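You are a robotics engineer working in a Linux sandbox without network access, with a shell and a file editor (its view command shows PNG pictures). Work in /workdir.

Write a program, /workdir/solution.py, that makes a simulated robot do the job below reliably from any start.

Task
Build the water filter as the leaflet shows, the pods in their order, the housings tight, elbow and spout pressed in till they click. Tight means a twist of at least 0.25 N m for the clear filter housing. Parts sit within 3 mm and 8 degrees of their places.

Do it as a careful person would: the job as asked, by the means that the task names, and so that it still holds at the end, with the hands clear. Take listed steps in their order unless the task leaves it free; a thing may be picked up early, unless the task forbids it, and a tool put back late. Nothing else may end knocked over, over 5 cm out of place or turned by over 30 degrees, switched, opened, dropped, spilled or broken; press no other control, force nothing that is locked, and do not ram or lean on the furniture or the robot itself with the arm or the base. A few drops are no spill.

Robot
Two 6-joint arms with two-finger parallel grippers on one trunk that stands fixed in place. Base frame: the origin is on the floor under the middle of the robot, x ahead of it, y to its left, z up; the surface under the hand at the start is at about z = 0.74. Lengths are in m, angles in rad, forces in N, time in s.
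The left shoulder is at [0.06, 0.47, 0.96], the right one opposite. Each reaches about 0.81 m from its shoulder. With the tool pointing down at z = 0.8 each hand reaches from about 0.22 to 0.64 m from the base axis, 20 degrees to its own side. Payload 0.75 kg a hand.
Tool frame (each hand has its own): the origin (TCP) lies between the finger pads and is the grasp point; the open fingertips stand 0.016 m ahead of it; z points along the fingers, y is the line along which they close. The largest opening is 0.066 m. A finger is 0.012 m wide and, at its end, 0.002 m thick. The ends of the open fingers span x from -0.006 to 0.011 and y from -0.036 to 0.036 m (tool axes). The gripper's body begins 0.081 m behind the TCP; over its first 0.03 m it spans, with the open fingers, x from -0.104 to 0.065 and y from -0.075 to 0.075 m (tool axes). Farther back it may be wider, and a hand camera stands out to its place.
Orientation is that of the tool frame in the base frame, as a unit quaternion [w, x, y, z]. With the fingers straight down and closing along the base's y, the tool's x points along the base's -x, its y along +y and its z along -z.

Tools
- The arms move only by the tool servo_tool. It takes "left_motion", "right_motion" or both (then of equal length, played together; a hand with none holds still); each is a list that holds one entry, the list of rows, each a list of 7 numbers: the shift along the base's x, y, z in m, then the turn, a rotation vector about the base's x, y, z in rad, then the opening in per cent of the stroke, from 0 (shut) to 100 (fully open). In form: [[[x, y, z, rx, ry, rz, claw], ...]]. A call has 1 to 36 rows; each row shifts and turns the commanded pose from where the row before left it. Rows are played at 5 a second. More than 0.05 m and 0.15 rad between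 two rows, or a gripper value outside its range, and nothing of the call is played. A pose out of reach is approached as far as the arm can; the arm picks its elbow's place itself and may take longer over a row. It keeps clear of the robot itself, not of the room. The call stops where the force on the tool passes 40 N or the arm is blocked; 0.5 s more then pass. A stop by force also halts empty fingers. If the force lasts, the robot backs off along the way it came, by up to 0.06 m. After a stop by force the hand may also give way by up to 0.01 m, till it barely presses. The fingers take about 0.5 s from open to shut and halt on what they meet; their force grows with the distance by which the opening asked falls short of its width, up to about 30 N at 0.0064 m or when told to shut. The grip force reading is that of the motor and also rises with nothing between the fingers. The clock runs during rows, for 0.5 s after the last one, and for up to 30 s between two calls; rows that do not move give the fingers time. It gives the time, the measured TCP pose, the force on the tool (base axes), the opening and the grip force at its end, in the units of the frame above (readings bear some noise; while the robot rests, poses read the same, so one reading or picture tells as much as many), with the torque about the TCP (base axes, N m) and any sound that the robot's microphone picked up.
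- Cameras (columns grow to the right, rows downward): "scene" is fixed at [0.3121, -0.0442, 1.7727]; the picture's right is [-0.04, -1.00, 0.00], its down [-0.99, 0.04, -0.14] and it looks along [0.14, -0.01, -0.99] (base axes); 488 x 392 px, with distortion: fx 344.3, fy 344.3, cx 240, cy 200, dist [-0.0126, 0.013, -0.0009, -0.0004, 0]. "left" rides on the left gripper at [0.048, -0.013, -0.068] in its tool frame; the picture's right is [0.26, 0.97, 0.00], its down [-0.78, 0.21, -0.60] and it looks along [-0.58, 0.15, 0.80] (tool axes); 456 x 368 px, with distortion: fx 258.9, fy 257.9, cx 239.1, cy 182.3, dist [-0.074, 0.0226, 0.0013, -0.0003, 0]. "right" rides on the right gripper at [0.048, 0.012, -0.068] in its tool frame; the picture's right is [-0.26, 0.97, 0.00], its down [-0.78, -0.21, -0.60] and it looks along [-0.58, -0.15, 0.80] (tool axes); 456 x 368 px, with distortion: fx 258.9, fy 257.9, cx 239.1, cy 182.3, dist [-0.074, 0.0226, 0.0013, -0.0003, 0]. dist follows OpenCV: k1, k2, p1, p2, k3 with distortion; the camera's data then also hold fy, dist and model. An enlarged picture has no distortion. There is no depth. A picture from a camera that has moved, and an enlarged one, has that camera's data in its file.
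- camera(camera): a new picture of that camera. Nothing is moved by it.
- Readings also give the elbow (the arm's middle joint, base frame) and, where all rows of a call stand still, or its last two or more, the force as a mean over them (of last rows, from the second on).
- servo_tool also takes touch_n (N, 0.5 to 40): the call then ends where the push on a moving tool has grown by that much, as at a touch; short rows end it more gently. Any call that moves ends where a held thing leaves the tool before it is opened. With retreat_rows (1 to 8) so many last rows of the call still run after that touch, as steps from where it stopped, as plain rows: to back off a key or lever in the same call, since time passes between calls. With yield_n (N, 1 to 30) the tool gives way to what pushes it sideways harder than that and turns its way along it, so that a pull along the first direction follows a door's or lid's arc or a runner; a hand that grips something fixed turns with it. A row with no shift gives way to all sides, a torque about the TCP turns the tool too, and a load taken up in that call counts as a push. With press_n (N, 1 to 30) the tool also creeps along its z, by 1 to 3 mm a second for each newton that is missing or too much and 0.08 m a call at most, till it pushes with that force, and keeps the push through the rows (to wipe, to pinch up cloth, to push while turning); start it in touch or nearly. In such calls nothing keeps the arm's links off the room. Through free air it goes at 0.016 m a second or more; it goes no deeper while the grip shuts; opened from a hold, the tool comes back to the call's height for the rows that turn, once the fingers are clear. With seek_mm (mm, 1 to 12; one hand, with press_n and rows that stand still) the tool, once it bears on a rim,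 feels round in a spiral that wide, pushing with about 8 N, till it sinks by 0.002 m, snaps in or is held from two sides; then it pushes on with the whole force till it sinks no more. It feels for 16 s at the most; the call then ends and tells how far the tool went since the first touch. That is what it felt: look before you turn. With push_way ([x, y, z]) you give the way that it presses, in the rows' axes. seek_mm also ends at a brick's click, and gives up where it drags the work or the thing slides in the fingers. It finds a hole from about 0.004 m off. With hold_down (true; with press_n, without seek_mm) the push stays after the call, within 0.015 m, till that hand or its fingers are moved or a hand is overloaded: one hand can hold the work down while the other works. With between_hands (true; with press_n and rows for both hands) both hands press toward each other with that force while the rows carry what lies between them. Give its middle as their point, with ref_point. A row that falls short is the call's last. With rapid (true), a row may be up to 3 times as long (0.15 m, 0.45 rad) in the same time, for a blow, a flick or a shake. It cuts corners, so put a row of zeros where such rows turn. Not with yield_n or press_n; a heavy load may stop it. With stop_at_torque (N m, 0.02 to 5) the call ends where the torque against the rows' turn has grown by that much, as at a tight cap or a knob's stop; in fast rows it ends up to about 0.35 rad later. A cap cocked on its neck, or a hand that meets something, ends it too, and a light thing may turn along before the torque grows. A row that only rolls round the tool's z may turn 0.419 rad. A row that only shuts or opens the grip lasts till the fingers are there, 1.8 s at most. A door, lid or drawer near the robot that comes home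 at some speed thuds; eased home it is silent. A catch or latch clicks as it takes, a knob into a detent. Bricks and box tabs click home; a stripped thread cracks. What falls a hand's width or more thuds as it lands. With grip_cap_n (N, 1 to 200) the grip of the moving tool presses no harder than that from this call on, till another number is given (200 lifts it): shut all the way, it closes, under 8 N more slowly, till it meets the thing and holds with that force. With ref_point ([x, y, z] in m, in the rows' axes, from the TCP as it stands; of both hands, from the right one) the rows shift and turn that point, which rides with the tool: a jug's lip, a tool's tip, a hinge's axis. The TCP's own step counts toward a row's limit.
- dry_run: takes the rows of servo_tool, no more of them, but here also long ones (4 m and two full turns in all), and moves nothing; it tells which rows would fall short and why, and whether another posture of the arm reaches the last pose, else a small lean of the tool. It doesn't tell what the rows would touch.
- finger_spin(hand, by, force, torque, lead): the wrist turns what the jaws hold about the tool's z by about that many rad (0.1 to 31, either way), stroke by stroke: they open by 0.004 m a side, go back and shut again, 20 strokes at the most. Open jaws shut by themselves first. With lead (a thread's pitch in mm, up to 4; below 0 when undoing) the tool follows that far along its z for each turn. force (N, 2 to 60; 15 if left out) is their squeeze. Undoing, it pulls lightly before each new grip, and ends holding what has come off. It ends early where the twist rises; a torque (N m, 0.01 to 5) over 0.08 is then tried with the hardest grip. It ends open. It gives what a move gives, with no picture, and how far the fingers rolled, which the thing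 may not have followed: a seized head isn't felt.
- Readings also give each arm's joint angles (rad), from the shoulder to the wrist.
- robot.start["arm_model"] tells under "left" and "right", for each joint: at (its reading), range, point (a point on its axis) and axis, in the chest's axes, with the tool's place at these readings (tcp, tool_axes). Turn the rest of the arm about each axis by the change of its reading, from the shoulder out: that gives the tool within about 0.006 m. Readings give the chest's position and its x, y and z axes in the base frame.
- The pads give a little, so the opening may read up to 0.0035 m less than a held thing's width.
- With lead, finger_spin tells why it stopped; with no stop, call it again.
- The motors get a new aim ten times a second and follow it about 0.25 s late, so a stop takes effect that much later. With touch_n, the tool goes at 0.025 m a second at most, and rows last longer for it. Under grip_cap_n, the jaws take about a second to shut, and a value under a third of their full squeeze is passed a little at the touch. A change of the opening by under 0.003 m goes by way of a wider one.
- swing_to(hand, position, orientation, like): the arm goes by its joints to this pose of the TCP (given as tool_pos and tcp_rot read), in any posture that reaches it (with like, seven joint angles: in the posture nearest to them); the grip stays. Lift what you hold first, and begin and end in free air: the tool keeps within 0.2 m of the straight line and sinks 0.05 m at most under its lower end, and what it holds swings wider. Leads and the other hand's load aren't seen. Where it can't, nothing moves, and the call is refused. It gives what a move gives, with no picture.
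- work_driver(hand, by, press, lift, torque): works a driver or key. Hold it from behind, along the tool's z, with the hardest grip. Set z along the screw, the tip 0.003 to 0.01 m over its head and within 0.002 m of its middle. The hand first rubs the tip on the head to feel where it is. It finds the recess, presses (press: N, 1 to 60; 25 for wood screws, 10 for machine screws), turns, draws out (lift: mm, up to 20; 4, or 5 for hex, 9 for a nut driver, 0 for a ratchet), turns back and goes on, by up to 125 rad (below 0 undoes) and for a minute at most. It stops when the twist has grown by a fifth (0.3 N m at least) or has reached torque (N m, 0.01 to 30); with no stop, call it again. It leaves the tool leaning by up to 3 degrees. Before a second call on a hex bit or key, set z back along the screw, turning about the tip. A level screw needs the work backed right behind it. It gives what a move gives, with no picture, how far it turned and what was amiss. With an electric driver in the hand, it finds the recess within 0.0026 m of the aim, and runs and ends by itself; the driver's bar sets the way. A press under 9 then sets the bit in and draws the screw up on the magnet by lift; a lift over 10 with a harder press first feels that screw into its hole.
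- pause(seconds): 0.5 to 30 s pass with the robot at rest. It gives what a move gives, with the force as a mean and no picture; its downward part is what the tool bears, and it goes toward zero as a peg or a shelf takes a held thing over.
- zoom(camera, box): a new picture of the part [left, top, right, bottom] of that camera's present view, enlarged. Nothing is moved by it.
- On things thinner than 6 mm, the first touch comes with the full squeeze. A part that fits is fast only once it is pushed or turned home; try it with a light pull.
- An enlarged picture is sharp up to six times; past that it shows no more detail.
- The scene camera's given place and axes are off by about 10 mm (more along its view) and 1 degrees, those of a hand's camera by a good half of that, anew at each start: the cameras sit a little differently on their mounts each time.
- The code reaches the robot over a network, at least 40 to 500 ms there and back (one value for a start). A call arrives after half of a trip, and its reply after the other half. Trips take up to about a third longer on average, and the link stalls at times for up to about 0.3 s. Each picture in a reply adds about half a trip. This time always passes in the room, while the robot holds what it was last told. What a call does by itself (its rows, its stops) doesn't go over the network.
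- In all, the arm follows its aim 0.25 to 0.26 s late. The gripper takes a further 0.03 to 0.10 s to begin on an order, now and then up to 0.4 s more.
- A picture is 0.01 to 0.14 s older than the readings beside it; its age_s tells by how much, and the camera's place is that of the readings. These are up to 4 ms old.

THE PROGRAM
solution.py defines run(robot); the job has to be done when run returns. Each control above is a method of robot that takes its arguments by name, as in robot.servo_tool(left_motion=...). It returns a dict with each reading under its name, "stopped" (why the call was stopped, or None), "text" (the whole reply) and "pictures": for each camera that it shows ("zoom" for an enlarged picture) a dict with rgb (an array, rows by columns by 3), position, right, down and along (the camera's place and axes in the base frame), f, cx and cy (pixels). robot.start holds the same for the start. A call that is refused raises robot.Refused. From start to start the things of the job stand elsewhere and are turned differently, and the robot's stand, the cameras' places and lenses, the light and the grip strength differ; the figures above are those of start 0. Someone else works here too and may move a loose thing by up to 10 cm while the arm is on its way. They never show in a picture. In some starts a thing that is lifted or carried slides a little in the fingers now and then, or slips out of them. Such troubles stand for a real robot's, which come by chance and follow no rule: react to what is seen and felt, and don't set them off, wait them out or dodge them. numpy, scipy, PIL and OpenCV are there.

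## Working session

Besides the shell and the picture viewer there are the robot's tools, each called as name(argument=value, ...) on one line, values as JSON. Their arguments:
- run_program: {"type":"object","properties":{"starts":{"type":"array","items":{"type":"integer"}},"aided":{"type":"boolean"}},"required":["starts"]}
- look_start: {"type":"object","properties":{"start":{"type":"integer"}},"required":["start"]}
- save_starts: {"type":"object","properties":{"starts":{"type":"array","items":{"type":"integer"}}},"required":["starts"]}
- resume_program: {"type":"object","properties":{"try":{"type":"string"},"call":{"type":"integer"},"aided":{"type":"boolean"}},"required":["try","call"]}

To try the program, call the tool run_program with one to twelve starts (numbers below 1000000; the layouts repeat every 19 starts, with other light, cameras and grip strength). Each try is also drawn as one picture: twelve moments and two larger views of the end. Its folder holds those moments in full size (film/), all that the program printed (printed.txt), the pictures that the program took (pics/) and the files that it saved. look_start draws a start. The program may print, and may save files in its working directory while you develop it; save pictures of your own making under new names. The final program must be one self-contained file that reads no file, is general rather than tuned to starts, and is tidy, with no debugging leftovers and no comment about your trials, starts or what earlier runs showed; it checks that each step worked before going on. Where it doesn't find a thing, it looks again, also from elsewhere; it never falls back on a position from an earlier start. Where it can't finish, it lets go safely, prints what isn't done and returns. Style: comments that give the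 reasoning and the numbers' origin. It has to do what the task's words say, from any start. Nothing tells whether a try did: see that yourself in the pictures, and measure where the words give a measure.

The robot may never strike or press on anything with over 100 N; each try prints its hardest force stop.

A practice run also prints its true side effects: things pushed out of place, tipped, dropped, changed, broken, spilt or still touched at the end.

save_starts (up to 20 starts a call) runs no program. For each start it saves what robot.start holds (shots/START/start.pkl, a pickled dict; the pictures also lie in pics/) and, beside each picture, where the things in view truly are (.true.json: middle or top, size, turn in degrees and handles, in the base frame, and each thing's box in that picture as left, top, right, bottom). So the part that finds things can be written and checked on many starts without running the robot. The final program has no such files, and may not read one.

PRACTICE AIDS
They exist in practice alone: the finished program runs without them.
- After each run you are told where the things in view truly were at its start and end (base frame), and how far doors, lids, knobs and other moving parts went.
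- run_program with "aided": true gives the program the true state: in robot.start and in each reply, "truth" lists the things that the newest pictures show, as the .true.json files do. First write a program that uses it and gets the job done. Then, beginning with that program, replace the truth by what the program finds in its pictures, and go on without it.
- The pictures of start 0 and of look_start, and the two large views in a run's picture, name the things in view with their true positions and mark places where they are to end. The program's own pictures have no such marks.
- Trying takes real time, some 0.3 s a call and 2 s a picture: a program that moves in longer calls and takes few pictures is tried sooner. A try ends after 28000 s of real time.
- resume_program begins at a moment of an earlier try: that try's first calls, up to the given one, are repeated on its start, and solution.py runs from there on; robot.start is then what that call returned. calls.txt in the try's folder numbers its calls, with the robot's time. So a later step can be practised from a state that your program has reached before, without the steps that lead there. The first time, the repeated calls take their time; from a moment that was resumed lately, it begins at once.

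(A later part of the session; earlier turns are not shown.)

```bash
cd /workdir && cat parts/50_world.py parts/40_arm.py
```

```text
# ---------------------------------------------------------------- what is where

class Part(Thing):
    def __init__(self, kind, T, holder=None):
        super().__init__(kind, T)
        self.holder = holder    # the rack, bar or plate that it sits in, if any
        self.done = False

    @property
    def anchor(self):
        return apply(self.T, self.shape.anchor)

    @property
    def tilt(self):
        return angle_between(self.T[:3, 2], Z)


def sweep(shape, view, families, keep=12):
    """The best few poses of each family (one orientation, many places) with their scores, best first."""
    found = []
    for poses in families:
        outline = Outline(Thing(shape, pose(poses[0, :3, :3], poses[:, :3, 3].mean(0))), view, most=70)
        scores = outline.coarse(inv(view.T) @ poses, 4) / (len(outline.edges) + 6)
        good = np.flatnonzero(scores >= 0.5 * scores.max())
        found += [(scores[k], poses[k].copy()) for k in good[peaks(scores[good], poses[good, :2, 3], 0.024, keep)]]
    return sorted(found, key=lambda pair: -pair[0])


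class World:
    """All that is on the table, as last seen."""

    def __init__(self, robot, arms):
        self.arms, self.camera = arms, Camera(robot, "scene")
        self.eyes = {arm: Camera(robot, arm.side, arm) for arm in arms}
        self.fixtures, self.parts, self.missing = [], [], []
        self.seen = {}          # how well each thing first showed from above
        self.doubted = []       # parts that a hand came for in vain
        self.plate = self.board = self.last_view = None

    def things(self, *but):
        return [thing for thing in self.fixtures + self.parts if thing not in but]

    def blockers(self, camera):
        """What of the robot may be in a camera's way: of its own arm, only the fingers."""
        return [body for arm in self.arms for body in arm.bodies()[:2 if arm is camera.arm else None]]

    def view(self, camera, points=None, tiles=1):
        pictures = [camera.snap()] if points is None else camera.enlarge(points, tiles)
        return View(pictures, camera.pose(), camera.white, self.blockers(camera))

    def area(self, spacing):
        """Spots all over the board and the strip of table round it."""
        return apply(self.board.T, grid(np.arange(-0.216, 0.34, spacing), np.arange(-0.396, 0.4, spacing), [0]))

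    def locate(self, shape, view, spots, swing):
        """Finds a level thing that faces the robot to within 0.4 rad."""
        families = (shift(spots) @ turn(Z, yaw) for yaw in np.arange(-0.4, 0.41, swing))
        tried = [Thing(shape, T) for _, T in sweep(shape, view, families, 4)]
        tried = [thing for thing in tried if all(norm(thing.T[:3, 3] - other.T[:3, 3]) > 0.03
                                                 for other in self.fixtures if other.shape in (RACK, BAR))][:8]
        shares = [fit([flat(thing, 4 * MM, swing / 2)], [thing], [view])[0] for thing in tried]
        if max(shares, default=0) < 0.3:
            raise Setback(f"the {shape.name} is not to be seen")
        return tried[int(np.argmax(shares))]

    def take_stock(self):
        """The first look: the plate fixes the frame, and all else is found round it."""
        reach = grid(np.arange(0.25, 0.8, 0.008), np.arange(-0.45, 0.45, 0.008), [PLATE_TOP])
        view = self.view(self.camera)
        plate = self.plate = self.locate(PLATE, view, reach, 0.05)
        board = self.board = self.locate(BOARD, view, reach + (BOARD_TOP - PLATE_TOP) * Z, 0.03)
        view = self.view(self.camera, self.area(0.03), 2)
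        # The camera is not quite where it says; the level plate and board, of known size, tell where.
        fit([Freedom(view, 0.012, 0.018), flat(plate, 3 * MM, 0.01), flat(board, 3 * MM, 0.01)],
            [plate, board], [view], roam=False)
        self.camera.mount, self.camera.white = view.T, whitest(view.pictures)
        behind = apply(plate.T, grid(np.arange(0.07, 0.35, 0.005), np.arange(-0.2, 0.2, 0.005), [-0.04]))
        leaflet = self.locate(Shape(LEAFLET.name, LEAFLET.solids + PRINT, 0.05), view, behind, 0.025)
        self.fixtures = [plate, board, Thing(LEAFLET, leaflet.T), Thing(TRUNK, np.eye(4)),
                         *(Thing(shape, board.T) for shape in (TABLE, WALL, CLUTTER))]
        self.parts = []
        for shape, contents in HOLDERS:
            solids = shape.solids + [solid.moved(T) for kind, T in contents for solid in kind.solids]
            holder = Thing(shape, self.locate(Shape(shape.name, solids), view, self.area(0.006), 0.1).T)
            self.fixtures.append(holder)
            self.parts += [Part(kind, holder.T @ T, holder) for kind, T in contents]
        self.missing = [*PODS, *[CAP] * 3, *CARTRIDGES[::-1], *[HOUSING] * 3]

    def landmarks(self):
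        return [thing for thing in self.things() if thing.shape in (PLATE, BOARD, RING, RACK, BAR)]

    def assembly(self, *but):
        """The plate with what has been built on it, as one landmark; and all other things."""
        built = [part for part in self.parts if part.done and part not in but]
        solids = [solid.moved(inv(self.plate.T) @ part.T) for part in built for solid in part.shape.solids if solid.opaque]
        return Thing(Shape(PLATE.name, PLATE.solids + solids, 0.05), self.plate.T), self.things(self.plate, *built)

    @staticmethod
    def register(view, base, others):
        """Corrects a distant camera's place by the plate; gives that camera's freedom."""
        freedom = Freedom(view, 3.5 * MM, (0.005, 0.005, 0.02), shift(base.T[:3, 3]))
        if fit([freedom], [base], [view], others)[0] < 0.3:     # too little of it is in sight
            freedom.use(np.zeros(6))
        return freedom

    def inspect(self, part, freedom=None):
        """Measures a part on the plate with all three cameras, the hands parked; tells whether it is there."""
        base, others = self.assembly(part)
        points = around(apply(part.T, part.shape.box))
        views = [self.view(camera, points) for camera in (self.camera, *self.eyes.values())]
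        for view in views:
            self.register(view, base, [part, *others])
        if freedom:
            return fit([freedom], [part], views, [base, *others])[0] > 0.4
        near, far = (Freedom(part, (side, side, up), 2 * side / norm(part.shape.high - part.shape.middle), shift(part.anchor))
                     for side, up in ((2 * MM, 3 * MM), (5 * MM, 15 * MM)))
        return best_fit(part, views, [base, *others], near, far) > 0.4

    def carry_along(self, holder, before, but=()):
        """Moves the parts in a holder as the holder has moved."""
        for part in self.parts:
            if part.holder is holder and part not in but:
                part.T = holder.T @ inv(before) @ part.T

    def survey(self, side_views=()):
        """Checks from above that all is still where it was, and searches for what is not."""
        view = self.view(self.camera, self.area(0.03), 2)
        for thing in self.things():
            if thing.shape in (PLATE, RACK, BAR):
                before = thing.T
                if thing is self.plate:     # a hand's camera leaves it with that arm's small errors
                    thing.T = swivel(shift((PLATE_TOP - before[2, 3]) * Z) @ before, before[:3, 3], arc(before[:3, 2], Z))
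                if not self.still_there(thing, view, flat(thing, 2 * MM, 0.015)):
                    fit([flat(thing, 0.04, 0.15)], [thing], [view], self.things())
                self.carry_along(thing, before)
        for part in [part for part in self.parts if part.holder is not self.plate]:
            if not self.still_there(part, view, flat(part, 2 * MM, 0.06)):
                self.lose(part)
        if self.missing:
            views = [view] + [self.view(eye, self.area(0.03), 2) for eye in self.eyes.values()] + list(side_views)
            for side_view in views[1:]:
                fit([Freedom(side_view, 2 * MM, 0.005)], self.landmarks(), [side_view], self.things())
            self.find_missing(views)
        if not self.missing:
            self.last_view = view

    def find_missing(self, views):
        # What has fallen or been moved shows as new edges, so those are searched first. The plain
        # cases, which may be what hides the others, are taken at once; the doubtful ones at the end.
        found = []
        for hints in [views[0].news(self.last_view) if self.last_view else views[0], *views]:
            for kind in dict.fromkeys(self.missing):
                found += self.search(kind, views, hints)
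        self.accept(found, 0.43)

    def still_there(self, thing, view, freedom):
        share = fit([freedom], [thing], [view], self.things())[0]
        return share > 0.7 * self.seen.setdefault(thing, share)

    def add(self, part):
        self.missing.remove(part.shape)
        self.parts.append(part)

    def lose(self, part):
        self.parts.remove(part)
        self.missing.append(part.shape)

    def ground(self, spots):
        """The height of the fixtures at each spot."""
        levels = np.arange(TABLE_TOP, PLATE_TOP + 0.02, 2 * MM)
        points = (spots[:, None] * (1 - Z) + (levels[:, None] - MM) * Z).reshape(-1, 3)
        solid = (gaps(points, self.fixtures) < 0).reshape(len(spots), -1)
        return np.where(solid, levels, TABLE_TOP).max(1)

    def search(self, kind, views, hints):
        """Looks everywhere for the missing parts of a kind: standing, lying or propped on something."""
        spots, tried, found = self.area(0.006), [], []
        spots[:, 2] = self.ground(spots)
        yaws = np.linspace(0, 2 * np.pi, 24 if kind.length > 0.04 else 8, endpoint=False)
        # The plate's many edges would crowd out all else, so the spots on top of things have a turn of their own.
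        for high, tilt in product((False, True), dict.fromkeys((*kind.rests, 0, 30 * DEG, 52 * DEG))):
            if kind not in self.missing:
                break
            free = spots[((spots[:, 2] > BOARD_TOP + 0.012) == high) & (gaps(spots + 0.012 * Z, self.things()) > 3 * MM)]
            turns = turn(Z, yaws if abs(np.sin(tilt)) > 0.01 or kind.pointed else [0]) @ turn(X, tilt)
            ranked = sweep(kind, hints, (shift(free) @ resting(kind, R) for R in turns), 6)
            most = len(tried) + 2 + (0 if high else 3 * self.missing.count(kind))
            for score, T in ranked:
                part = Part(kind, T)
                if score < max(0.3, 0.6 * ranked[0][0]) or len(tried) == most:
                    break
                alike = [other.T[:3, 2] @ T[:3, 2] for other in tried if norm(part.middle - other.middle) < 0.02]
                if max(alike, default=0) < 0.9 and self.sunk(part) < 9 * MM:
                    tried.append(Part(kind, T))
                    found.append((self.weigh(part, views), part))
            self.accept(found, 0.66)
        self.accept(found, 0.55)
        return found

    def accept(self, found, enough):
        for share, part in sorted(found, key=lambda pair: -pair[0]):
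            share -= 0.08 * sum(norm(part.middle - other.middle) < 0.01 for other in self.doubted)
            apart = all(norm(part.middle - other.middle) > 0.02 for other in self.parts)
            # A boss looks like a housing's collar.
            boss = part.shape is HOUSING and norm(apply(self.plate.T, MM * np.outer(STATIONS, Y)) - part.anchor).min() < 0.02
            if part.shape in self.missing and share > enough and apart and not boss and self.sunk(part) < 5 * MM:
                if part.shape.two_ended and part.T[:3, 2] @ (Z + 0.2 * X) < 0:
                    part.T = swivel(part.T, part.middle, np.pi * part.T[:3, 0])
                self.add(part)

    def sunk(self, part):
        """How deep the part would stick in other things."""
        return -gaps(apply(part.T, part.shape.surface), self.things(part)).min()

    def weigh(self, part, views):
        """Refines a guess at a loose part and tells how credible it is."""
        things = self.things()
        if fit([Freedom(part, (3 * MM, 3 * MM, MM), 0.15, shift(part.anchor))], [part], views[:1], things)[0] < 0.3:
            return 0
        share = fit([Freedom(part, (2 * MM, 2 * MM, 6 * MM), 0.15, shift(part.anchor))], [part], views, things)[0]
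        outcomes = [(share - 0.2 * (not self.propped(part)), part.T)]
        ups = turn(X, part.shape.rests)[:, 2, :3]
        if not part.shape.pointed:
            ups = ups @ turn(Z, np.arctan2(part.T[2, 0], part.T[2, 1]))[:3, :3]
        tip = min((arc(part.T[:3, :3] @ up, Z) for up in ups), key=norm)
        if norm(tip) < 0.3:     # it may well lie flat
            part.T = swivel(part.T, part.anchor, tip)
            part.T = shift((self.ground(part.middle[None])[0] - apply(part.T, part.shape.surface)[:, 2].min()) * Z) @ part.T
            outcomes.append((fit([flat(part, 2 * MM, 0.05)], [part], views, things)[0] + 0.05, part.T))
        share, part.T = max(outcomes, key=lambda pair: pair[0])
        return share

    def propped(self, part):
        """Whether it touches something well above its lowest point."""
        surface = apply(part.T, part.shape.surface)
        return gaps(surface[surface[:, 2] > surface[:, 2].min() + 7 * MM], self.things(part)).min(initial=1) < 4 * MM


def around(points):
    """Points that span the given ones with a margin, and the plate below them."""
    below = np.mean(points, 0) * (1 - Z) + PLATE_TOP * Z
    cube = grid(*[(-1, 1)] * 3)
    return np.vstack([below + 0.04 * cube, *(point + 0.015 * cube for point in points)])


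def resting(kind, R):
    """The pose with orientation R whose middle is over the origin and whose lowest point is level with it."""
    return shift(-apply(R, kind.middle) * (1 - Z) - apply(R, kind.surface)[:, 2].min() * Z) @ R
# ---------------------------------------------------------------- arms
# Link lengths and joint ranges are those of robot.start["arm_model"], cut down to elbow up
# and wrist bent down; the shoulder sags a little past its range. The joints turn about
# z, y, y, z, y, z, and with all at zero the arm points straight up.
UPPER_ARM = np.array([0.05955, 0.0, 0.3])
FOREARM, HAND = 0.3, 0.1998
JOINT_LOW = np.array([-3.054, -1.815, 0.3, -3.054, 0.07, -3.054])
JOINT_HIGH = np.array([3.054, 1.24, 3.106, 3.054, 2.199, 3.054])
# How far a joint trails its command because of friction, and how far the shoulder
# and the elbow droop per metre of overhang (rad; command minus reading in free air).
FRICTION = np.array([4, 14, 9, 3, 3, 4]) * 1e-3
DROOP = np.array([0, 36, 22, 0, 0, 0]) * 1e-3
STIFFNESS = np.array([100, 210, 300, 78, 80, 40])    # N m for each radian that a joint is kept from its aim
STROKE = 0.066
LINK = Shape("link", [drum(40, -30, 320)], 0.04)


class Stopped(Setback):
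    """The robot ended a move early."""


class Arm:
    """One arm: its geometry, the errors of its readings, and moves that allow for friction.

    Joint vectors are always in terms of the readings; poses are true ones.
    """

    def __init__(self, robot, side, sounds):
        self.robot, self.side, self.sounds = robot, side, sounds
        self.sign = 1 if side == "left" else -1
        self.palm = PALMS[side == "right"]
        self.shoulder = np.array([0.06, 0.47 * self.sign, 0.96])
        self.mirror = np.array([-1, 1, 1, -1, 1, -1]) if side == "left" else np.ones(6)
        self.base_error, self.joint_error = np.zeros(3), np.zeros(6)
        self.take_readings(robot.start)
        self.aim = self.q.copy()      # what the motors were last told
        self.goal = self.q.copy()     # where that was meant to bring the joints
        self.drag = np.zeros(6)       # the way each joint last moved, -1 to 1
        self.trim = np.zeros(6)       # learnt remainder between aim and goal
        self.opening = STROKE
        self.adrift = True            # rows are relative, so after a stop the aim is known only roughly

    def take_readings(self, reply):
        def get(name):
            return np.array(reply[f"{self.side}_{name}"], float)
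        # Angles come rounded to 1 mrad, the tool's place to 0.1 mm: merge the two.
        q = np.delete(get("joint angles"), 2) * self.mirror
        told = pose(Rotation.from_quat(np.roll(get("tcp_rot"), -1)).as_matrix(), get("tool_pos"))
        weight = np.repeat([5.0, 0.6], 3)
        J = self.jacobian(q) * weight[:, None]
        miss = step_between(self.links(q)[2], told) * weight
        self.q = q + np.linalg.solve(J.T @ J + np.eye(6), J.T @ miss)
        self.width, self.reply = float(get("grip_width")), reply
        self.sounds += re.findall("snap|click|pop", "".join(re.findall("heard:.*", reply.get("text", ""))))

    def links(self, q):
        """Elbow, wrist and tool pose of a faultless arm."""
        q = np.moveaxis(np.asarray(q, float), -1, 0)
        elbow = shift(self.shoulder) @ turn(Z, q[0]) @ turn(Y, q[1]) @ shift(UPPER_ARM)
        wrist = elbow @ turn(Y, q[2]) @ shift(FOREARM * Z)
        tool = wrist @ turn(Z, q[3]) @ turn(Y, q[4]) @ turn(Z, q[5]) @ shift(HAND * Z)
        return elbow[..., :3, 3], wrist[..., :3, 3], tool

    def jacobian(self, q):
        return step_between(self.links(q)[2], self.links(q + 1e-5 * np.eye(6))[2]).T / 1e-5

    def tool(self, q=None):
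        return shift(self.base_error) @ self.links((self.q if q is None else q) + self.joint_error)[2]

    def joints(self, T):
        """The readings at which the tool is at T, elbow up and wrist bent down; NaN out of reach."""
        x, y, z = np.moveaxis(T[..., :3, 3] - HAND * T[..., :3, 2] - self.shoulder - self.base_error, -1, 0)
        upper, kink = norm(UPPER_ARM), np.arctan2(UPPER_ARM[0], UPPER_ARM[2])
        cosine = (x * x + y * y + z * z - upper ** 2 - FOREARM ** 2) / (2 * upper * FOREARM)
        bend = np.arccos(np.clip(cosine, -1, 1))
        q1, q3 = np.arctan2(y, x), bend + kink
        q2 = (np.arctan2(np.hypot(x, y), z) - kink
              - np.arctan2(FOREARM * np.sin(bend), upper + FOREARM * np.cos(bend)))
        M = inv(turn(Z, q1) @ turn(Y, q2 + q3)) @ T
        q4, q6 = np.arctan2(M[..., 1, 2], M[..., 0, 2]), np.arctan2(M[..., 2, 1], -M[..., 2, 0])
        q = np.stack([q1, q2, q3, q4, np.arccos(np.clip(M[..., 2, 2], -1, 1)), q6], -1)
        return np.where((np.abs(cosine) < 1)[..., None], wrap(q - self.joint_error), np.nan)

    def follow(self, poses):
        """The joint path through the poses."""
        path = self.joints(np.asarray(poses))
        if not np.all((path > JOINT_LOW) & (path < JOINT_HIGH)) or np.abs(np.diff(path, axis=0)).max(initial=0) > 1:
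            raise Setback("out of reach")
        return path

    def bodies(self):
        """The fingers, the palm and the two long links as they stand."""
        elbow, wrist, tool = self.links(self.q + self.joint_error)
        things = [Thing(finger, tool @ shift(side * self.width / 2 * Y)) for finger, side in zip(FINGERS, (1, -1))]
        things += [Thing(self.palm, tool), *(Thing(LINK, along(end - elbow, elbow)) for end in (wrist, self.shoulder))]
        return [Thing(thing.shape, shift(self.base_error) @ thing.T) for thing in things]

    def send(self, aims, **options):
        """Plays joint aims as rows."""
        poses = self.links(np.vstack([self.aim, aims]))[2]
        rows = []
        for step in step_between(poses[:-1], poses[1:]):
            parts = int(max(norm(step[:3]) / 0.049, norm(step[3:]) / 0.148)) + 1
            rows += [[*(step / parts).tolist(), float(100 * self.opening / STROKE)]] * parts
        for first in range(0, len(rows), 36):
            motion = {f"{self.side}_motion": [rows[first:first + 36]]}
            self.take_readings(self.robot.servo_tool(**motion, **options))
            if self.reply["stopped"]:
                break
        self.aim = aims[-1]
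        if self.reply["stopped"] or np.abs(self.q - self.aim).max() > 0.25:
            self.aim, self.goal, self.adrift = self.lead(self.q), self.q, True     # the robot holds it where it is
            raise Stopped(f"the {self.side} arm stopped: {self.reply['stopped'] or 'it fell short'}")

    def lead(self, q):
        """The aim that brings the joints to q."""
        elbow, _, tool = self.links(q)
        centre = apply(tool, -0.1 * Z)
        overhang = np.array([0, norm((centre - self.shoulder)[:2]), norm((centre - elbow)[:2]), 0, 0, 0])
        return q - DROOP * overhang + FRICTION * self.drag + self.trim

    def play(self, path, **options):
        aims = []
        for q in path:
            self.drag = np.clip(self.drag + (q - self.goal) / 1.5e-3, -1, 1)
            self.goal = q
            aims.append(self.lead(q))
        self.send(np.array(aims), **options)

    def swing(self, q):
        """Goes to q by an absolute order, which makes the aim known again."""
        self.drag, self.trim = np.clip(self.drag + (q - self.q) / 0.02, -1, 1), np.zeros(6)
        aim = self.lead(q)
        T = self.links(aim)[2]
        try:
            self.take_readings(self.robot.swing_to(
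                hand=self.side, position=T[:3, 3].tolist(), like=np.insert(aim * self.mirror, 2, 0).tolist(),
                orientation=np.roll(Rotation.from_matrix(T[:3, :3]).as_quat(), 1).tolist()))
        except self.robot.Refused as refusal:
            raise Setback(f"swing refused: {refusal}")
        self.aim, self.goal, self.adrift = aim, q, False

    def line(self, T, speed):
        """The joint path that takes the tool straight to T at about that speed (m/s)."""
        start = self.tool(self.goal)
        step = step_between(start, T)
        rows = int(max(norm(step[:3]), 0.12 * norm(step[3:])) * 5 / speed) + 2
        return self.follow(nudged(start, np.outer(eased(rows), step)))

    def tour(self, stops):
        """The joint path that goes straight in joint space from stop to stop, as fast as rows may."""
        legs = []
        for a, b in zip([self.goal, *stops], stops):
            poses = self.tool(np.linspace(a, b, 5))
            steps = step_between(poses[:-1], poses[1:])
            rows = 1.6 * max(norm(steps[:, :3]).sum() / 0.049, norm(steps[:, 3:]).sum() / 0.148, norm(b - a) / 0.3)
            legs.append(a + np.outer(eased(int(rows) + 2), b - a))
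        return np.vstack(legs)

    def slide(self, T, speed=0.06, **options):
        self.play(self.line(T, speed), **options)

    def settle(self, T, onward=None, within=1.0 * MM, tries=5):
        """Brings the tool to T in free air, ready to go on to another pose, or else straight down.

        Friction is repeatable only if every joint arrives from a known side, so each
        try backs off by a few millimetres, comes again and learns what is left over.
        """
        path = self.line(T, 0.1)
        step = np.r_[-Z, 0, 0, 0] if onward is None else step_between(T, onward)
        q, way = path[-1], unit(step[:3])
        rates = np.linalg.lstsq(self.jacobian(q), step, rcond=1e-3)[0]
        run_up = np.where(rates < 0, -1, 1) * np.array([4, 7, 6, 8, 8, 12]) * 1e-3
        path = path - np.outer(eased(len(path)), run_up)
        for done in range(tries):
            self.play([*path, *(q - np.outer([1, 0.7, 0.35, 0, 0], run_up))])
            miss = step_between(self.tool(), T)
            if norm(miss[:3] - 0.7 * (miss[:3] @ way) * way) < within and norm(miss[3:]) < 0.025:
                break
            self.learn(1 / (1 + done))
            path = [q - run_up]
        self.learn()

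    def learn(self, share=1.0):
        """Takes the gap between goal and readings as part of the lead; for free air only."""
        gap = share * (self.goal - self.q)
        self.goal = self.goal - gap
        if self.adrift:     # then it is the aim that is not where it was thought to be
            self.aim = self.aim - gap
        else:
            self.trim = self.trim + gap

    def grip(self, opening, **options):
        self.opening = float(np.clip(opening, 0, STROKE))
        self.send(np.array([self.aim] * 2), **options)


def eased(rows):
    """Fractions of a move, row by row, that start and end gently."""
    t = np.arange(1, rows + 1) / rows
    return t - 0.6 * np.sin(2 * np.pi * t) / (2 * np.pi)
```

```bash
cd /workdir && cat parts/30_vision.py
```

```text
# ---------------------------------------------------------------- pictures
# A picture is boiled down to its edge points, each with its direction and the colour
# on its inner side. Things are found by laying their edges onto those.
BINS = 16        # directions that the coarse search tells apart
SKEW = 7.0       # pixels that one radian between two edges' directions is worth
WORTH = 20       # the errors along an outline go together, so it tells no more than this many points


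def sample(image, places):
    """The image at places (column, row) between its pixels."""
    padded = np.resize(places.astype(np.float32), (len(places) // 512 + 1, 512, 2))
    values = cv2.remap(image, padded, None, cv2.INTER_LINEAR, borderMode=cv2.BORDER_REPLICATE)
    return values.reshape((-1,) + image.shape[2:])[:len(places)]


def edge_points(picture):
    """Sight line (at depth 1), normal, strength and the colours behind each edge point."""
    rgb = cv2.GaussianBlur(np.asarray(picture["rgb"], np.float32), (0, 0), 0.8)
    dx, dy = (cv2.Scharr(np.sqrt(rgb + 10), -1, *order) for order in ((1, 0), (0, 1)))
    a, b = (dx * dx - dy * dy).sum(2), 2 * (dx * dy).sum(2)
    slope = np.sqrt(np.hypot(a, b))
    grain = 3.2 * np.quantile(slope[::3, ::3], 0.4) + 0.6
    rows, columns = np.nonzero(slope[3:-3, 3:-3] > 0.7 * grain) + np.array([[3], [3]])
    angle = 0.5 * np.arctan2(*(cv2.GaussianBlur(m, (0, 0), 0.8)[rows, columns] for m in (b, a)))
    place, normal = np.stack([columns, rows], 1), np.stack([np.cos(angle), np.sin(angle)], 1)
    before, here, after = sample(slope, place - normal), slope[rows, columns], sample(slope, place + normal)
    peak = (here > before) & (here >= after)
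    normal, here = normal[peak], here[peak]
    place = place[peak] + normal * (0.5 * (before - after)[peak] / ((before + after)[peak] - 2 * here))[:, None]
    place, normal = np.vstack([place, place]), np.vstack([normal, -normal])
    lens = np.array([[picture["f"], 0, picture["cx"] - 0.5],
                     [0, picture.get("fy", picture["f"]), picture["cy"] - 0.5], [0, 0, 1]])
    height, width = slope.shape
    border = [(3, height / 2), (width - 4, height / 2), (width / 2, 3), (width / 2, height - 4)]
    sight = cv2.undistortPoints(np.vstack([place, border])[:, None], lens,
                                np.array(picture.get("dist", np.zeros(5)), float))[:, 0]
    strength = np.tile(1 / (1 + (grain / here) ** 3), 2)
    return sight[:-4], normal, strength, sample(rgb, place - 2 * normal), sight[-4:]


def whitest(pictures):
    """The colour that a camera gives to white: that of the plate and the leaflet."""
    rgb = np.concatenate([np.reshape(p["rgb"], (-1, 3))[::7] for p in pictures]).astype(float)
    level = rgb.min(1)
    return rgb[(level >= np.quantile(level, 0.95)) & (level <= np.quantile(level, 0.99))].mean(0)


def told_pose(picture):
    U, _, Vt = np.linalg.svd(np.array([picture[axis] for axis in ("right", "down", "along")], float).T)
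    return pose(U @ Vt, picture["position"])


def direction_bin(normal):
    return np.rint(np.arctan2(normal[..., 1], normal[..., 0]) * (BINS / 2 / np.pi)).astype(np.int32) % BINS


def remembered(method):
    def recall(self, *key):
        if key not in self.memo:
            self.memo[key] = method(self, *key)
        return self.memo[key]
    return recall


class View:
    """The edges in one or more pictures taken from the pose T, and the things that may block the sight."""
    shaded = False      # in the hand's own shadow, a dark edge may be of any colour

    def __init__(self, pictures, T, white, blockers):
        self.pictures, self.T, self.blockers, self.f = pictures, T, blockers, pictures[0]["f"]
        sight, self.normal, self.strength, rgb, border = map(np.concatenate, zip(*map(edge_points, pictures)))
        self.place, self.low, self.high = self.f * sight, self.f * border.min(0), self.f * border.max(0)
        self.hsv = cv2.cvtColor((rgb / white).astype(np.float32)[None], cv2.COLOR_RGB2HSV)[0].T
        self.memo = {}

    def news(self, earlier):
        """This view without the edges that an earlier one from the same place had too."""
        new = copy(self)
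        apart = earlier.tinted(0)[0].query(np.c_[self.place * earlier.f / self.f, SKEW * self.normal])[0]
        new.strength, new.memo = self.strength * (apart > 1.6), {}
        return new

    @remembered
    def tinted(self, colour):
        """The edge points that bound that colour: a search tree over place and direction, and their weights."""
        hue, tolerance, *ranges = list(COLOURS.values())[colour]
        weight = np.clip(1.8 - np.abs((self.hsv[0] - hue + 180) % 360 - 180) / tolerance, 0, 1)
        for value, low, high in zip(self.hsv[1:], ranges[::2], ranges[1::2]):
            weight = weight * np.clip(0.5 + np.minimum(value - low, high - value) / 0.14, 0, 1)
        if self.shaded:
            weight = np.maximum(weight, 0.8 * np.clip((0.55 - self.hsv[2]) / 0.2, 0, 1))
        weight = weight * self.strength
        keep = weight > 0.2
        points = np.vstack([np.hstack([self.place, SKEW * self.normal])[keep], [0, 0, SKEW, 0]])
        return cKDTree(points, balanced_tree=False), np.append(weight[keep], 0)

    @remembered
    def response(self, colour, cell):
        """By direction, row and column of cells that many pixels wide: is such an edge about?"""
        tree, weight = self.tinted(colour)
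        size = ((self.high - self.low) / cell).astype(int) + 1
        column, row = np.clip((tree.data[:, :2] - self.low) / cell, 0, size - 1).astype(int).T
        table = np.zeros((BINS, size[1], size[0]), np.uint8)
        order = np.argsort(weight)
        table[direction_bin(tree.data[order, 2:]), row[order], column[order]] = 127 * weight[order]
        table = np.maximum(table, np.maximum(np.roll(table, 1, 0), np.roll(table, -1, 0)) // 4 * 3)
        cross = cv2.getStructuringElement(cv2.MORPH_CROSS, (3, 3))
        table = np.stack([plane // 2 + cv2.dilate(plane, cross) // 2 + cv2.dilate(plane, None) for plane in table])
        # Where edges run every way, as in print, a hit means little.
        table -= np.minimum(table, np.minimum(np.roll(table, BINS // 4, 0), np.roll(table, -BINS // 4, 0)) // 2)
        table[:, [0, -1]] = table[:, :, [0, -1]] = 0
        return table

    def hidden(self, points, things, own=None):
        """Walks from each point toward the camera and tells whether it runs into something."""
        steps = 0.012 * (1.07 ** np.arange(1, 30) - 1)
        steps = np.r_[steps, np.arange(0.08, min(0.95, norm(self.T[:3, 3] - points).max(initial=0)), 0.009)]
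        sight = self.T[:3, 3] - points
        walked = np.minimum(steps, norm(sight)[:, None] - 0.02)
        walk = (points[:, None] + walked[..., None] * unit(sight)[:, None]).reshape(-1, 3)
        # What a thing rests on or sits against must not hide the edge where they meet.
        leeway = np.minimum(0.15 * walked.ravel() - 3 * MM, 1.0 * MM)
        blocked = np.zeros(len(walk), bool)
        for thing, index, distance in nearby(walk, things, MM, opaque=True):
            blocked[index] |= distance < (-0.15 * MM if thing is own else leeway[index])
        return blocked.reshape(walked.shape).any(1)


class Outline:
    """Evenly spread samples of the edges that a view should show of a thing."""

    def __init__(self, thing, view, others=(), most=260):
        self.thing, self.view = thing, view
        self.edges, self.colours = thing.shape.edges(apply(inv(thing.T), view.T[:3, 3]))
        place, normal, depth = self.project()
        inside = np.flatnonzero(np.all((place > view.low) & (place < view.high), 1) & (depth > 0.03))
        for cell in 3 * 1.3 ** np.arange(14):
            key = np.c_[place // cell, direction_bin(normal) // 4, self.colours] @ [1e7, 1e3, 1e2, 1]
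            keep = inside[np.unique(key[inside], return_index=True)[1]]
            if len(keep) <= most:
                break
        blockers = {thing, *others, *view.blockers} if others else {thing}
        keep = keep[~view.hidden(apply(thing.T, self.edges[keep, 0]), blockers, thing)]
        self.edges, self.colours = self.edges[keep], self.colours[keep]

    def pixels(self, M):
        """Columns, rows and depths of the samples, for poses M in the camera's frame."""
        points = np.c_[self.edges[:, 0], np.ones(len(self.edges))].T.astype(np.float32)
        x, y, z = (M[..., row, :].astype(np.float32) @ points for row in range(3))
        z = np.maximum(z, 0.01)
        return x / z * np.float32(self.view.f), y / z * np.float32(self.view.f), z

    def project(self):
        """Pixel, outward normal and depth of each sample."""
        M = inv(self.view.T) @ self.thing.T
        *place, depth = self.pixels(M)
        way, out = (v[:2] - v[2] * place / self.view.f for v in M[:3, :3] @ self.edges[:, 1:].transpose(1, 2, 0))
        side = np.sign(way[1] * out[0] - way[0] * out[1])
        return np.stack(place, 1), unit(np.stack([side * way[1], -side * way[0]], 1)), depth

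    def coarse(self, M, cell):
        """For each of these like poses, about how many samples lie near a fitting edge."""
        columns, rows, _ = self.pixels(M)
        bins, total = direction_bin(self.project()[1]), np.zeros(len(M))
        for colour in set(self.colours):
            table, own = self.view.response(colour, cell), self.colours == colour
            index = bins[own]
            for values, low, size in zip((rows, columns), self.view.low[::-1], table.shape[1:]):
                index = index * size + np.clip((values[:, own] - float(low)) / cell, 0, size - 1).astype(np.int32)
            total += table.take(index).sum(1) / 254
        return total

    def match(self, slack=1.0):
        """Each sample's weight as a match, its distance from that edge, and how that grows with a push."""
        place, normal, depth = self.project()
        # The shapes are good to about 0.4 mm, the edge points to about a pixel.
        tolerance = np.hypot(1.3, 0.4 * MM * self.view.f / depth)
        weight, miss = np.zeros((2, len(place)))
        for colour in set(self.colours):
            (tree, weights), own = self.view.tinted(colour), self.colours == colour
            index = tree.query(np.c_[place[own], SKEW * normal[own]])[1]
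            gap, skew = place[own] - tree.data[index, :2], normal[own] - tree.data[index, 2:] / SKEW
            miss[own] = np.sum(gap * normal[own], 1)
            apart = np.hypot(miss[own], 0.4 * norm(gap)) / (slack * tolerance[own])
            weight[own] = weights[index] * np.exp(-0.5 * (apart ** 2 + (norm(skew) / 0.4) ** 2))
        slope = np.c_[self.view.f * normal, -np.sum(normal * place, 1)] / depth[:, None] @ self.view.T[:3, :3].T
        return weight, miss / tolerance, slope / tolerance[:, None]


class Freedom:
    """How far a thing or a view may be from where it is taken to be; its riders move with it.

    The spreads (m, rad) hold along the axes of frame, and the turns are about its origin.
    """

    def __init__(self, subject, shifts, turns, frame=None, riders=()):
        self.movers = [subject, *riders]
        self.frame = shift(subject.T[:3, 3]) if frame is None else frame
        self.spread = np.r_[np.broadcast_to(shifts, 3), np.broadcast_to(turns, 3)]
        self.used = np.zeros(6)     # in units of the spreads
        self.knowledge = np.eye(6)  # inverse covariance of that

    def change(self, used):
        new, old = (self.frame @ nudged(np.eye(4), amount * self.spread) for amount in (used, self.used))
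        return new @ inv(old)

    def use(self, used):
        for mover in self.movers:
            mover.T = self.change(used) @ mover.T
        self.used = used

    def sense(self, outline):
        return (outline.thing in self.movers) - (outline.view in self.movers)

    def effect(self, outline, slope):
        """How the misses of an outline change with each of the six."""
        pivot = apply(self.frame, self.used[:3] * self.spread[:3])
        lever = apply(outline.thing.T, outline.edges[:, 0]) - pivot
        R = self.frame[:3, :3]
        return self.sense(outline) * np.c_[slope @ R, np.cross(lever, slope) @ R] * self.spread

    def roam(self, outlines, trials=900):
        """Tries poses all over the spread, then ever closer round the best of them, and refines the last few."""
        outlines = [o for o in outlines if self.sense(o) and len(o.edges)]
        if not outlines:
            return

        def seen_at(outline, used):
            change = self.change(used)
            return inv(outline.view.T) @ (change if self.sense(outline) > 0 else inv(change)) @ outline.thing.T
        moved = [np.stack(o.pixels(seen_at(o, self.used + np.eye(7, 6)))[:2], -1) for o in outlines]
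        blur = [norm(np.median(norm(places[:6] - places[6]), 1)) for places in moved]
        motion = np.hstack([(places[:6] - places[6]).reshape(6, -1) for places in moved])
        metric = np.linalg.qr(motion.T, "r").T / np.sqrt(motion.shape[1] / 2)    # turns a change into pixels
        dice, best, width = np.random.default_rng(0), self.used[None], 1.3
        while width * max(blur) > 3:
            tried = best[np.arange(trials) % len(best)] + width * dice.normal(size=(trials, 6)) * (self.spread > 0)
            tried = np.vstack([best, tried])
            score = sum(o.coarse(seen_at(o, tried), 2 ** round(np.log2(max(2, pixels * width / 6))))
                        for o, pixels in zip(outlines, blur))
            score = score / sum(len(o.edges) for o in outlines) - 0.003 * np.sum(tried ** 2, 1)
            best, width = tried[peaks(score, tried @ metric, max(2, 0.2 * width * max(blur)), 12)], 0.5 * width
        outcomes = []
        for start in [self.used, *best[:4]]:
            self.use(start)
            refine([self], outlines, (2.5, 1.7, 1.2))
            outcomes.append((sum(o.match()[0].sum() for o in outlines) - 0.3 * self.used @ self.used, self.used))
        self.use(max(outcomes, key=lambda pair: pair[0])[1])


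def peaks(scores, places, apart, most):
    """The numbers of the best scores whose places are that far apart."""
    scores, found = np.array(scores, float), []
    while len(found) < most and scores.max() > -np.inf:
        found.append(scores.argmax())
        scores[norm(places - places[found[-1]]) < apart] = -np.inf
    return found


def flat(thing, spread, swing):
    """The freedom of something that can only slide and turn on the table."""
    return Freedom(thing, (spread, spread, 0), (0, 0, swing), shift(thing.middle))


def refine(freedoms, outlines, slacks):
    """Gauss-Newton steps on the edges' misses, with ever less slack in matching them."""
    for slack in slacks:
        used = np.concatenate([freedom.used for freedom in freedoms])
        knowledge, pull = np.eye(len(used)), used.copy()
        for outline in outlines:
            weight, miss, slope = outline.match(slack)
            weight = weight / (1 + weight.sum() / WORTH)
            J = np.hstack([freedom.effect(outline, slope) for freedom in freedoms])
            knowledge += J.T * weight @ J
            pull += J.T @ (weight * miss)
        for k, (freedom, new) in enumerate(zip(freedoms, (used - np.linalg.solve(knowledge, pull)).reshape(-1, 6))):
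            freedom.use(new)
            freedom.knowledge = knowledge[6 * k:6 * k + 6, 6 * k:6 * k + 6]


def fit(freedoms, things, views, others=(), roam=True):
    """Moves what is free till the things' edges lie on those in the views.

    Gives, for each thing, the share of its edges that were found.
    """
    def outlines(most):
        return [Outline(thing, view, [*things, *others], most) for thing in things for view in views]
    if roam:
        rough = outlines(160)
        for freedom in freedoms:
            freedom.roam(rough)
    fine = outlines(300)
    refine(freedoms, fine, (1.7, 1.3, 1, 1) if roam else (2.5, 2, 1.5, 1.2, 1, 1))
    found = {thing: np.concatenate([o.match()[0] for o in fine if o.thing is thing]) for thing in things}
    return [found[thing].sum() / (len(found[thing]) + 6) for thing in things]


def best_fit(thing, views, others, near, far):
    """Fits a thing within a narrow and a wide freedom; the wide one has to do clearly better. Gives the share."""
    start = thing.T
    share, T = fit([near], [thing], views, others)[0], thing.T
    thing.T = start
    wide = fit([far], [thing], views, others)[0]
    if wide > share + 0.05:
        return wide
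    thing.T = T
    return share
```

```bash
cd /workdir && for f in tmp/dl.py tmp/mock.py tmp/rs.py tmp/ts.py tmp/sm.py tmp/mockall.sh exp/draw.py; do echo "### $f"; cat $f; done; ls tmp/mock; ls runs | tail -40
```

```text
### tmp/dl.py
import sys,os,glob,time
os.environ['OPENBLAS_NUM_THREADS']='1';os.chdir('/workdir');sys.path.insert(0,'tmp')
exec(compile(open('tmp/sol.py').read(),'tmp/sol.py','exec'));exec(compile(open('exp/dev.py').read(),'exp/dev.py','exec'))
from mont import mont
_CFG.clear();_D.mock=True;_D.log=open('/dev/null','w');_D.robot=object();print=_print
def why(J,part,hand,ghosts=()):
    s=Site(hand,part,all_grasps(part.shape),hand.obstacles(part)+list(ghosts));arm=hand.arm
    idx=np.flatnonzero(np.isfinite(s.cost));print(hand.arm.side,len(idx),'reachable, rise',s.rise)
    for k in idx[np.argsort(s.cost[idx])][:40]:
        at,back,lifted=s.stops(k);q=arm.joints(np.stack([at,back,lifted]));P=arm_points(arm,q,s.grasps.openings[k])
        o=[(t.shape.name,round(d.min()*1e3),int(i[d.argmin()]//P.shape[1]),(apply(inv(at),P[0,i[d.argmin()]%P.shape[1]])*1e3).round().astype(int).tolist()) for t,i,d in nearby(P.reshape(-1,3),s.obstacles,.01) if d.min()<.0057]
        print(k,'hd %.0f tl %.0f up %.1f'%(np.arctan2(at[1,2],at[0,2])/DEG,np.arccos(-at[2,2])/DEG,at[2,0]),q[0],o)
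def rect(view,T,xs,ys):
    """picture of the plane z=0 of T: rows along xs, columns along ys (mm)"""
    P=apply(inv(view.T)@T,grid(xs,ys,[0])*MM).reshape(len(xs),len(ys),3);x,y=P[...,0]/P[...,2],P[...,1]/P[...,2];im=np.zeros(x.shape+(3,),np.uint8)
    for p in view.pictures:
        k1,k2,p1,p2,_=p.get('dist',np.zeros(5));r=x*x+y*y;k=1+k1*r+k2*r*r
        m=np.stack([x*k*p['f']+p['cx']-.5,y*k*p.get('fy',p['f'])+p['cy']-.5],-1).astype(np.float32)
        cv2.remap(np.ascontiguousarray(np.asarray(p['rgb'],np.uint8)[...,::-1]),m,None,cv2.INTER_CUBIC,im,cv2.BORDER_TRANSPARENT)
    return im
### tmp/mock.py
"""kinematics-only stand-in for the robot, from a checkpoint: python tmp/mock.py CK.pkl [tag] -> tmp/mock/TAG.txt"""
import sys,os
os.environ['OPENBLAS_NUM_THREADS']='1';os.chdir('/workdir')
exec(compile(open('tmp/sol.py').read(),'tmp/sol.py','exec'));exec(compile(open('exp/dev.py').read(),'exp/dev.py','exec'))
_CFG.clear();_CFG['tries']=2;_D.mock=True
class R:
    class Refused(Exception):pass
    start={};t=0;w={'left':.066,'right':.066};got=0;turned=0
    def rep(s,stopped=None):
        r=dict(stopped=stopped,text='',time_s=s.t)
        for a in _D.job.world.arms:
            h=a.side;q=a.goal;T=a.links(q)[2]
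            r.update({h+'_joint angles':np.insert(q*a.mirror,2,0),h+'_tool_pos':T[:3,3],h+'_tcp_rot':np.roll(Rotation.from_matrix(T[:3,:3]).as_quat(),1),h+'_grip_width':s.w[h],h+'_wrist_torque':np.zeros(3),h+'_ft_force':np.zeros(3)})
        return r
    def servo_tool(s,**k):
        for h in s.w:
            for row in k.get(h+'_motion',[[]])[0]:s.w[h]=row[6]*.00066 or s.got;s.t+=.2
        s.t+=.8
        if 'stop_at_torque' in k:
            s.turned+=abs(sum(row[5] for h in s.w for row in k.get(h+'_motion',[[]])[0]))
            if s.turned>21:
                a=[h.arm for h in _D.job.hands if h.part][0];a.goal=a.q;return s.rep('torque')
        return s.rep()
    def swing_to(s,**k):return s.rep()
    def pause(s,**k):return s.rep()
r=R()
_g=Hand.grasp
def g(s,part,width,*a,**k):r.got=width-.001;return _g(s,part,width,*a,**k)
Hand.grasp=g
_s=Hand.screw
def sc(s,part,*a):r.turned=0;_s(s,part,*a);part.T=shift(-.008*Z)@part.T
Hand.screw=sc
_p=Hand.press
def pr(s,*a):_p(s,*a);return True
Hand.press=pr
def ins(W,p):
    p.T=_D.cur.foot(_D.cur.yaw(p))@shift(-SCREWED*Z*(_D.cur.height(p)<-.003));return True
World.inspect=ins;fit=lambda *a,**k:[.8]
Hand.study=lambda *a:.8;Hand.views=lambda *a,**k:[];World.survey=lambda *a,**k:None
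tag=sys.argv[2] if len(sys.argv)>2 else sys.argv[1].split('start')[1].split('/')[0]
_D.log=open(f'tmp/mock/{tag}.txt','w');_D.robot=_Robot(r);_D.resume=sys.argv[1]
_run(_D.robot);L=open(f'tmp/mock/{tag}.txt').read()
_print(tag,sum(bool(s.part) for s in _D.job.seats),'seats',L.count(' relay '),'relays',_D.calls,'calls %.0f s sim, %.0f s cpu'%(r.t,_time.process_time()),_res.getrusage(0).ru_maxrss//1024,'MB')
### tmp/rs.py
"""replay saved studies: python tmp/rs.py RUN [calls..] -> tmp/v/NNNN.jpg"""
exec(open('/workdir/tmp/dl.py').read())
run_=sys.argv[1];fs=sorted(glob.glob(f'/workdir/runs/{run_}/v/[01]*.pkl')) if len(sys.argv)<3 else [f'/workdir/runs/{run_}/v/{int(c):04d}.pkl' for c in sys.argv[2:]]
os.makedirs('tmp/v',exist_ok=True);os.chdir('tmp');_D.mock=False;_D.log=sys.stdout
for f in fs:
    h,views,fr,_D.cur=_load(f);_D.calls=int(f[-8:-4]);_D.job=h;t=time.process_time()
    if isinstance(h,World):
        h.world=h;it=iter(views)
        def vw(*a):v=next(it);_D.views.append(v);return v
        h.view=vw;h.inspect(fr);continue
    try:h.study(views,*fr)
    except Setback as e:print(e)
    _D.t=time.process_time()-t
### tmp/ts.py
"""search test on saved first surveys"""
exec(open('/workdir/tmp/dl.py').read())
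import json
for st in map(int,sys.argv[1:]):
    fs=sorted(glob.glob(f'runs/0*_start{st}/v/search00[56]*'))
    if not fs:continue
    W,views=_load(fs[0]);t0=time.time()
    behind = apply(W.plate.T, grid(np.arange(0.07, 0.35, 0.005), np.arange(-0.2, 0.2, 0.005), [-0.04]))
    L=[t for t in W.fixtures if t.shape is LEAFLET][0];L.T=W.locate(Shape('l', LEAFLET.solids + PRINT, 0.05), views[0], behind, 0.025).T
    W.fixtures+=[Thing(TRUNK,np.eye(4)),Thing(WALL,W.board.T)]
    S={};_w=World.weigh
    def w(s,part,v):S[part]=_w(s,part,v);return S[part]
    World.weigh=w;W.find_missing(views);World.weigh=_w
    G=shift(np.array({4:(.05,-.05,0),5:(.05,0,0),14:(.05,0,0),12:(0,-.05,0),17:(0,-.1,0),18:(0,-.1,0)}.get(st%19,(0,0,0)))+[.54807,-.0301,.7817])@inv(W.plate.T)
    T=[t for f in glob.glob(f'shots/{st%19}/pics/*true.json') for v in json.load(open(f)).values() if isinstance(v,list) for t in v];odd=[]
    for p in W.parts:
        m=apply(G,p.middle);K=[x for x in T if all(w in x['name'] for w in p.shape.name.split()) and norm(m-x['centre'])<.04]
        if K and (norm(m-K[0]['centre'])>.0035 or abs(p.tilt/DEG-K[0]['tilt'])>5):odd.append((p.shape.name,((m-K[0]['centre'])*1e3).round().tolist(),round(p.tilt/DEG),K[0]['tilt']))
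    false=max([(round(float(s),2),p.shape.name) for p,s in S.items() if all(norm(p.middle-o.middle)>.03 for o in W.parts if o.shape is p.shape)],default=0)
    print(st,'%.0fs'%(time.time()-t0),[k.name for k in W.missing],odd,'low',[(p.shape.name,round(float(S[p]),2)) for p in W.parts if S.get(p,1)<.55],'false',false,flush=True)
    cv2.imwrite(f'tmp/mock/s{st:02d}.png',draw(views[0],W.things(),scale=760,about=W.board.T[:3,3]+.05*X,size=.8,text=str(st)))
    J=object.__new__(Job);J.world=W;J.hands=[Hand(W,a) for a in W.arms];J.seats=leaflet_seats(W.plate);J._skip=4;_save(J,f'tmp/mock/ck{st}.pkl')
### tmp/sm.py
"""python tmp/sm.py RUNPREFIX : compact log summary (troubles only)"""
import sys,glob,re
for f in sorted(glob.glob(f'/workdir/runs/{sys.argv[1]}*/log.txt')):
    o=f.split('/')[-2]+':';L=open(f).read().splitlines();cur='';last=''
    for l,nx in zip(L,L[1:]+['']):
        m=re.match(r'\s*(\d+)\s+\S+\s+(\S+) *(.*)',l)
        if not m:continue
        c,k,r=m.groups();e=''
        if k=='fill':w=r.split();cur=' %s%s:'%(w[0][:3].upper(),w[-1] if 'station' in r else '')
        elif k=='relay':e='(relay %s@%s)'%(r.split('@')[0][:5],c)
        elif k=='lose' and 'inspect' not in nx:e='<lose %s@%s>'%(r.split('@')[0],c)
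        elif k=='inspect' and ('False' in r or 'survey' in nx or 'search' in nx):e='<badseat@%s>'%c
        elif k=='PRINT' and r!=last:e='!!%s %s;'%(c,r.replace('setback: ','').replace('the ','')[:45]);last=r
        elif k=='STOP' and 'torque' not in r.split('|')[0]:e='<STOP@%s %s>'%(c,r.split('|')[0].split('): ')[-1][:28])
        elif k=='HEARD':e='<%s@%s>'%(r[:14].strip(': '),c)
        elif k=='entered' and 'False' in r:e='x'+c
        elif k in('END','Traceback','look_round','HALT'):cur='';e=k+'@'+c+' '+r
        if e:o+=cur+' '+e;cur=''
    print(o)
### tmp/mockall.sh
cd /workdir; for s in ${@:-0 1 2 3 4 5 6 7 8 9 10 11 12 13 14 15 16 17 18}; do [ -f tmp/mock/ck$s.pkl ] && echo $s; done | xargs -P2 -I{} sh -c 'python tmp/mock.py tmp/mock/ck{}.pkl {} 2>&1 | cut -c1-110 | uniq | tail -4 | sed "s/^/[{}] /"'
### exp/draw.py
def draw(view, things, others=(), scale=1.0, about=None, size=None, text=''):
    lo,hi=view.low,view.high
    if about is not None:
        c=apply(inv(view.T),about);u=c[:2]/c[2]*view.f;w=view.f*size/2/c[2];lo,hi=u-w,u+w;scale=scale/(2*w)
    W,H=((hi-lo)*scale+.01).astype(int);g=(np.stack(np.meshgrid(np.arange(W),np.arange(H)),-1)/scale+lo)/view.f
    im=np.zeros((H,W,3),np.uint8)
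    for p in view.pictures:
        k1,k2,p1,p2,_=p.get('dist',np.zeros(5));x,y=g[...,0],g[...,1];r=x*x+y*y;k=1+k1*r+k2*r*r
        m=np.stack([(x*k+2*p1*x*y+p2*(r+2*x*x))*p['f']+p['cx']-.5,(y*k+p1*(r+2*y*y)+2*p2*x*y)*p.get('fy',p['f'])+p['cy']-.5],-1).astype(np.float32)
        cv2.remap(np.ascontiguousarray(np.asarray(p['rgb'],np.uint8)[...,::-1]),m,None,cv2.INTER_LINEAR,im,cv2.BORDER_TRANSPARENT)
    im=np.clip(im*(235/max(np.quantile(im[::4,::4],.98),80)),0,255).astype(np.uint8)
    for t in things:
        o=Outline(t,view,[*things,*others],300)
        if not len(o.edges):continue
        for u,w in zip((o.project()[0]-lo)*scale,o.match()[0]):
            cv2.circle(im,(int(u[0]*8),int(u[1]*8)),7,(0,255,0) if w>.5 else (0,255,255) if w>.25 else (255,0,255),-1,cv2.LINE_AA,3)
    if view.T[2,1]>0 and view.T[2,3]<1.5:im=im[::-1,::-1].copy()
    cv2.putText(im,text,(3,13),0,.45,(0,0,0),3);cv2.putText(im,text,(3,13),0,.45,(255,255,0),1)
    return im
0.txt
1.txt
10.txt
11.txt
12.txt
13.txt
14.txt
15.txt
16.txt
17.txt
18.txt
2.txt
3.txt
4.txt
5.txt
6.txt
8.txt
9.txt
D.pkl
ck0.pkl
ck1.pkl
ck10.pkl
ck11.pkl
ck12.pkl
ck13.pkl
ck14.pkl
ck15.pkl
ck16.pkl
ck17.pkl
ck18.pkl
ck2.pkl
ck3.pkl
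ck4.pkl
ck5.pkl
ck6.pkl
ck8.pkl
ck9.pkl
log.txt
out.pkl
p000.pkl
p001.pkl
p002.pkl
p003.pkl
p004.pkl
p005.pkl
p006.pkl
p007.pkl
p008.pkl
p009.pkl
p010.pkl
p011.pkl
p012.pkl
p013.pkl
p014.pkl
p015.pkl
p016.pkl
p017.pkl
p018.pkl
p019.pkl
p020.pkl
p021.pkl
p022.pkl
p023.pkl
p024.pkl
s00.png
s01.png
s02.png
s03.png
s04.png
s05.png
s06.png
s08.png
s09.png
s10.png
s11.png
s12.png
s13.png
s14.png
s15.png
s16.png
s17.png
s18.png
x000.png
x001.png
x002.png
x003.png
x004.png
x005.png
x006.png
x007.png
x008.png
x009.png
x010.png
x011.png
x012.png
x013.png
x014.png
x015.png
x016.png
x017.png
x018.png
x019.png
x020.png
x021.png
x022.png
x023.png
x024.png
019_start2
019_start3
020_start0
020_start1
020_start2
020_start3
020_start4
020_start5
020_start6
021_start10
021_start11
021_start12
021_start7
021_start8
021_start9
022_start13
022_start14
022_start15
022_start16
022_start17
022_start18
023_start2
024_start2
024_start3
024_start8
025_start2
025_start3
025_start8
026_start2
026_start3
026_start8
027_start20
027_start21
027_start22
027_start23
027_start24
027_start26
027_start27
027_start28
027_start29
```

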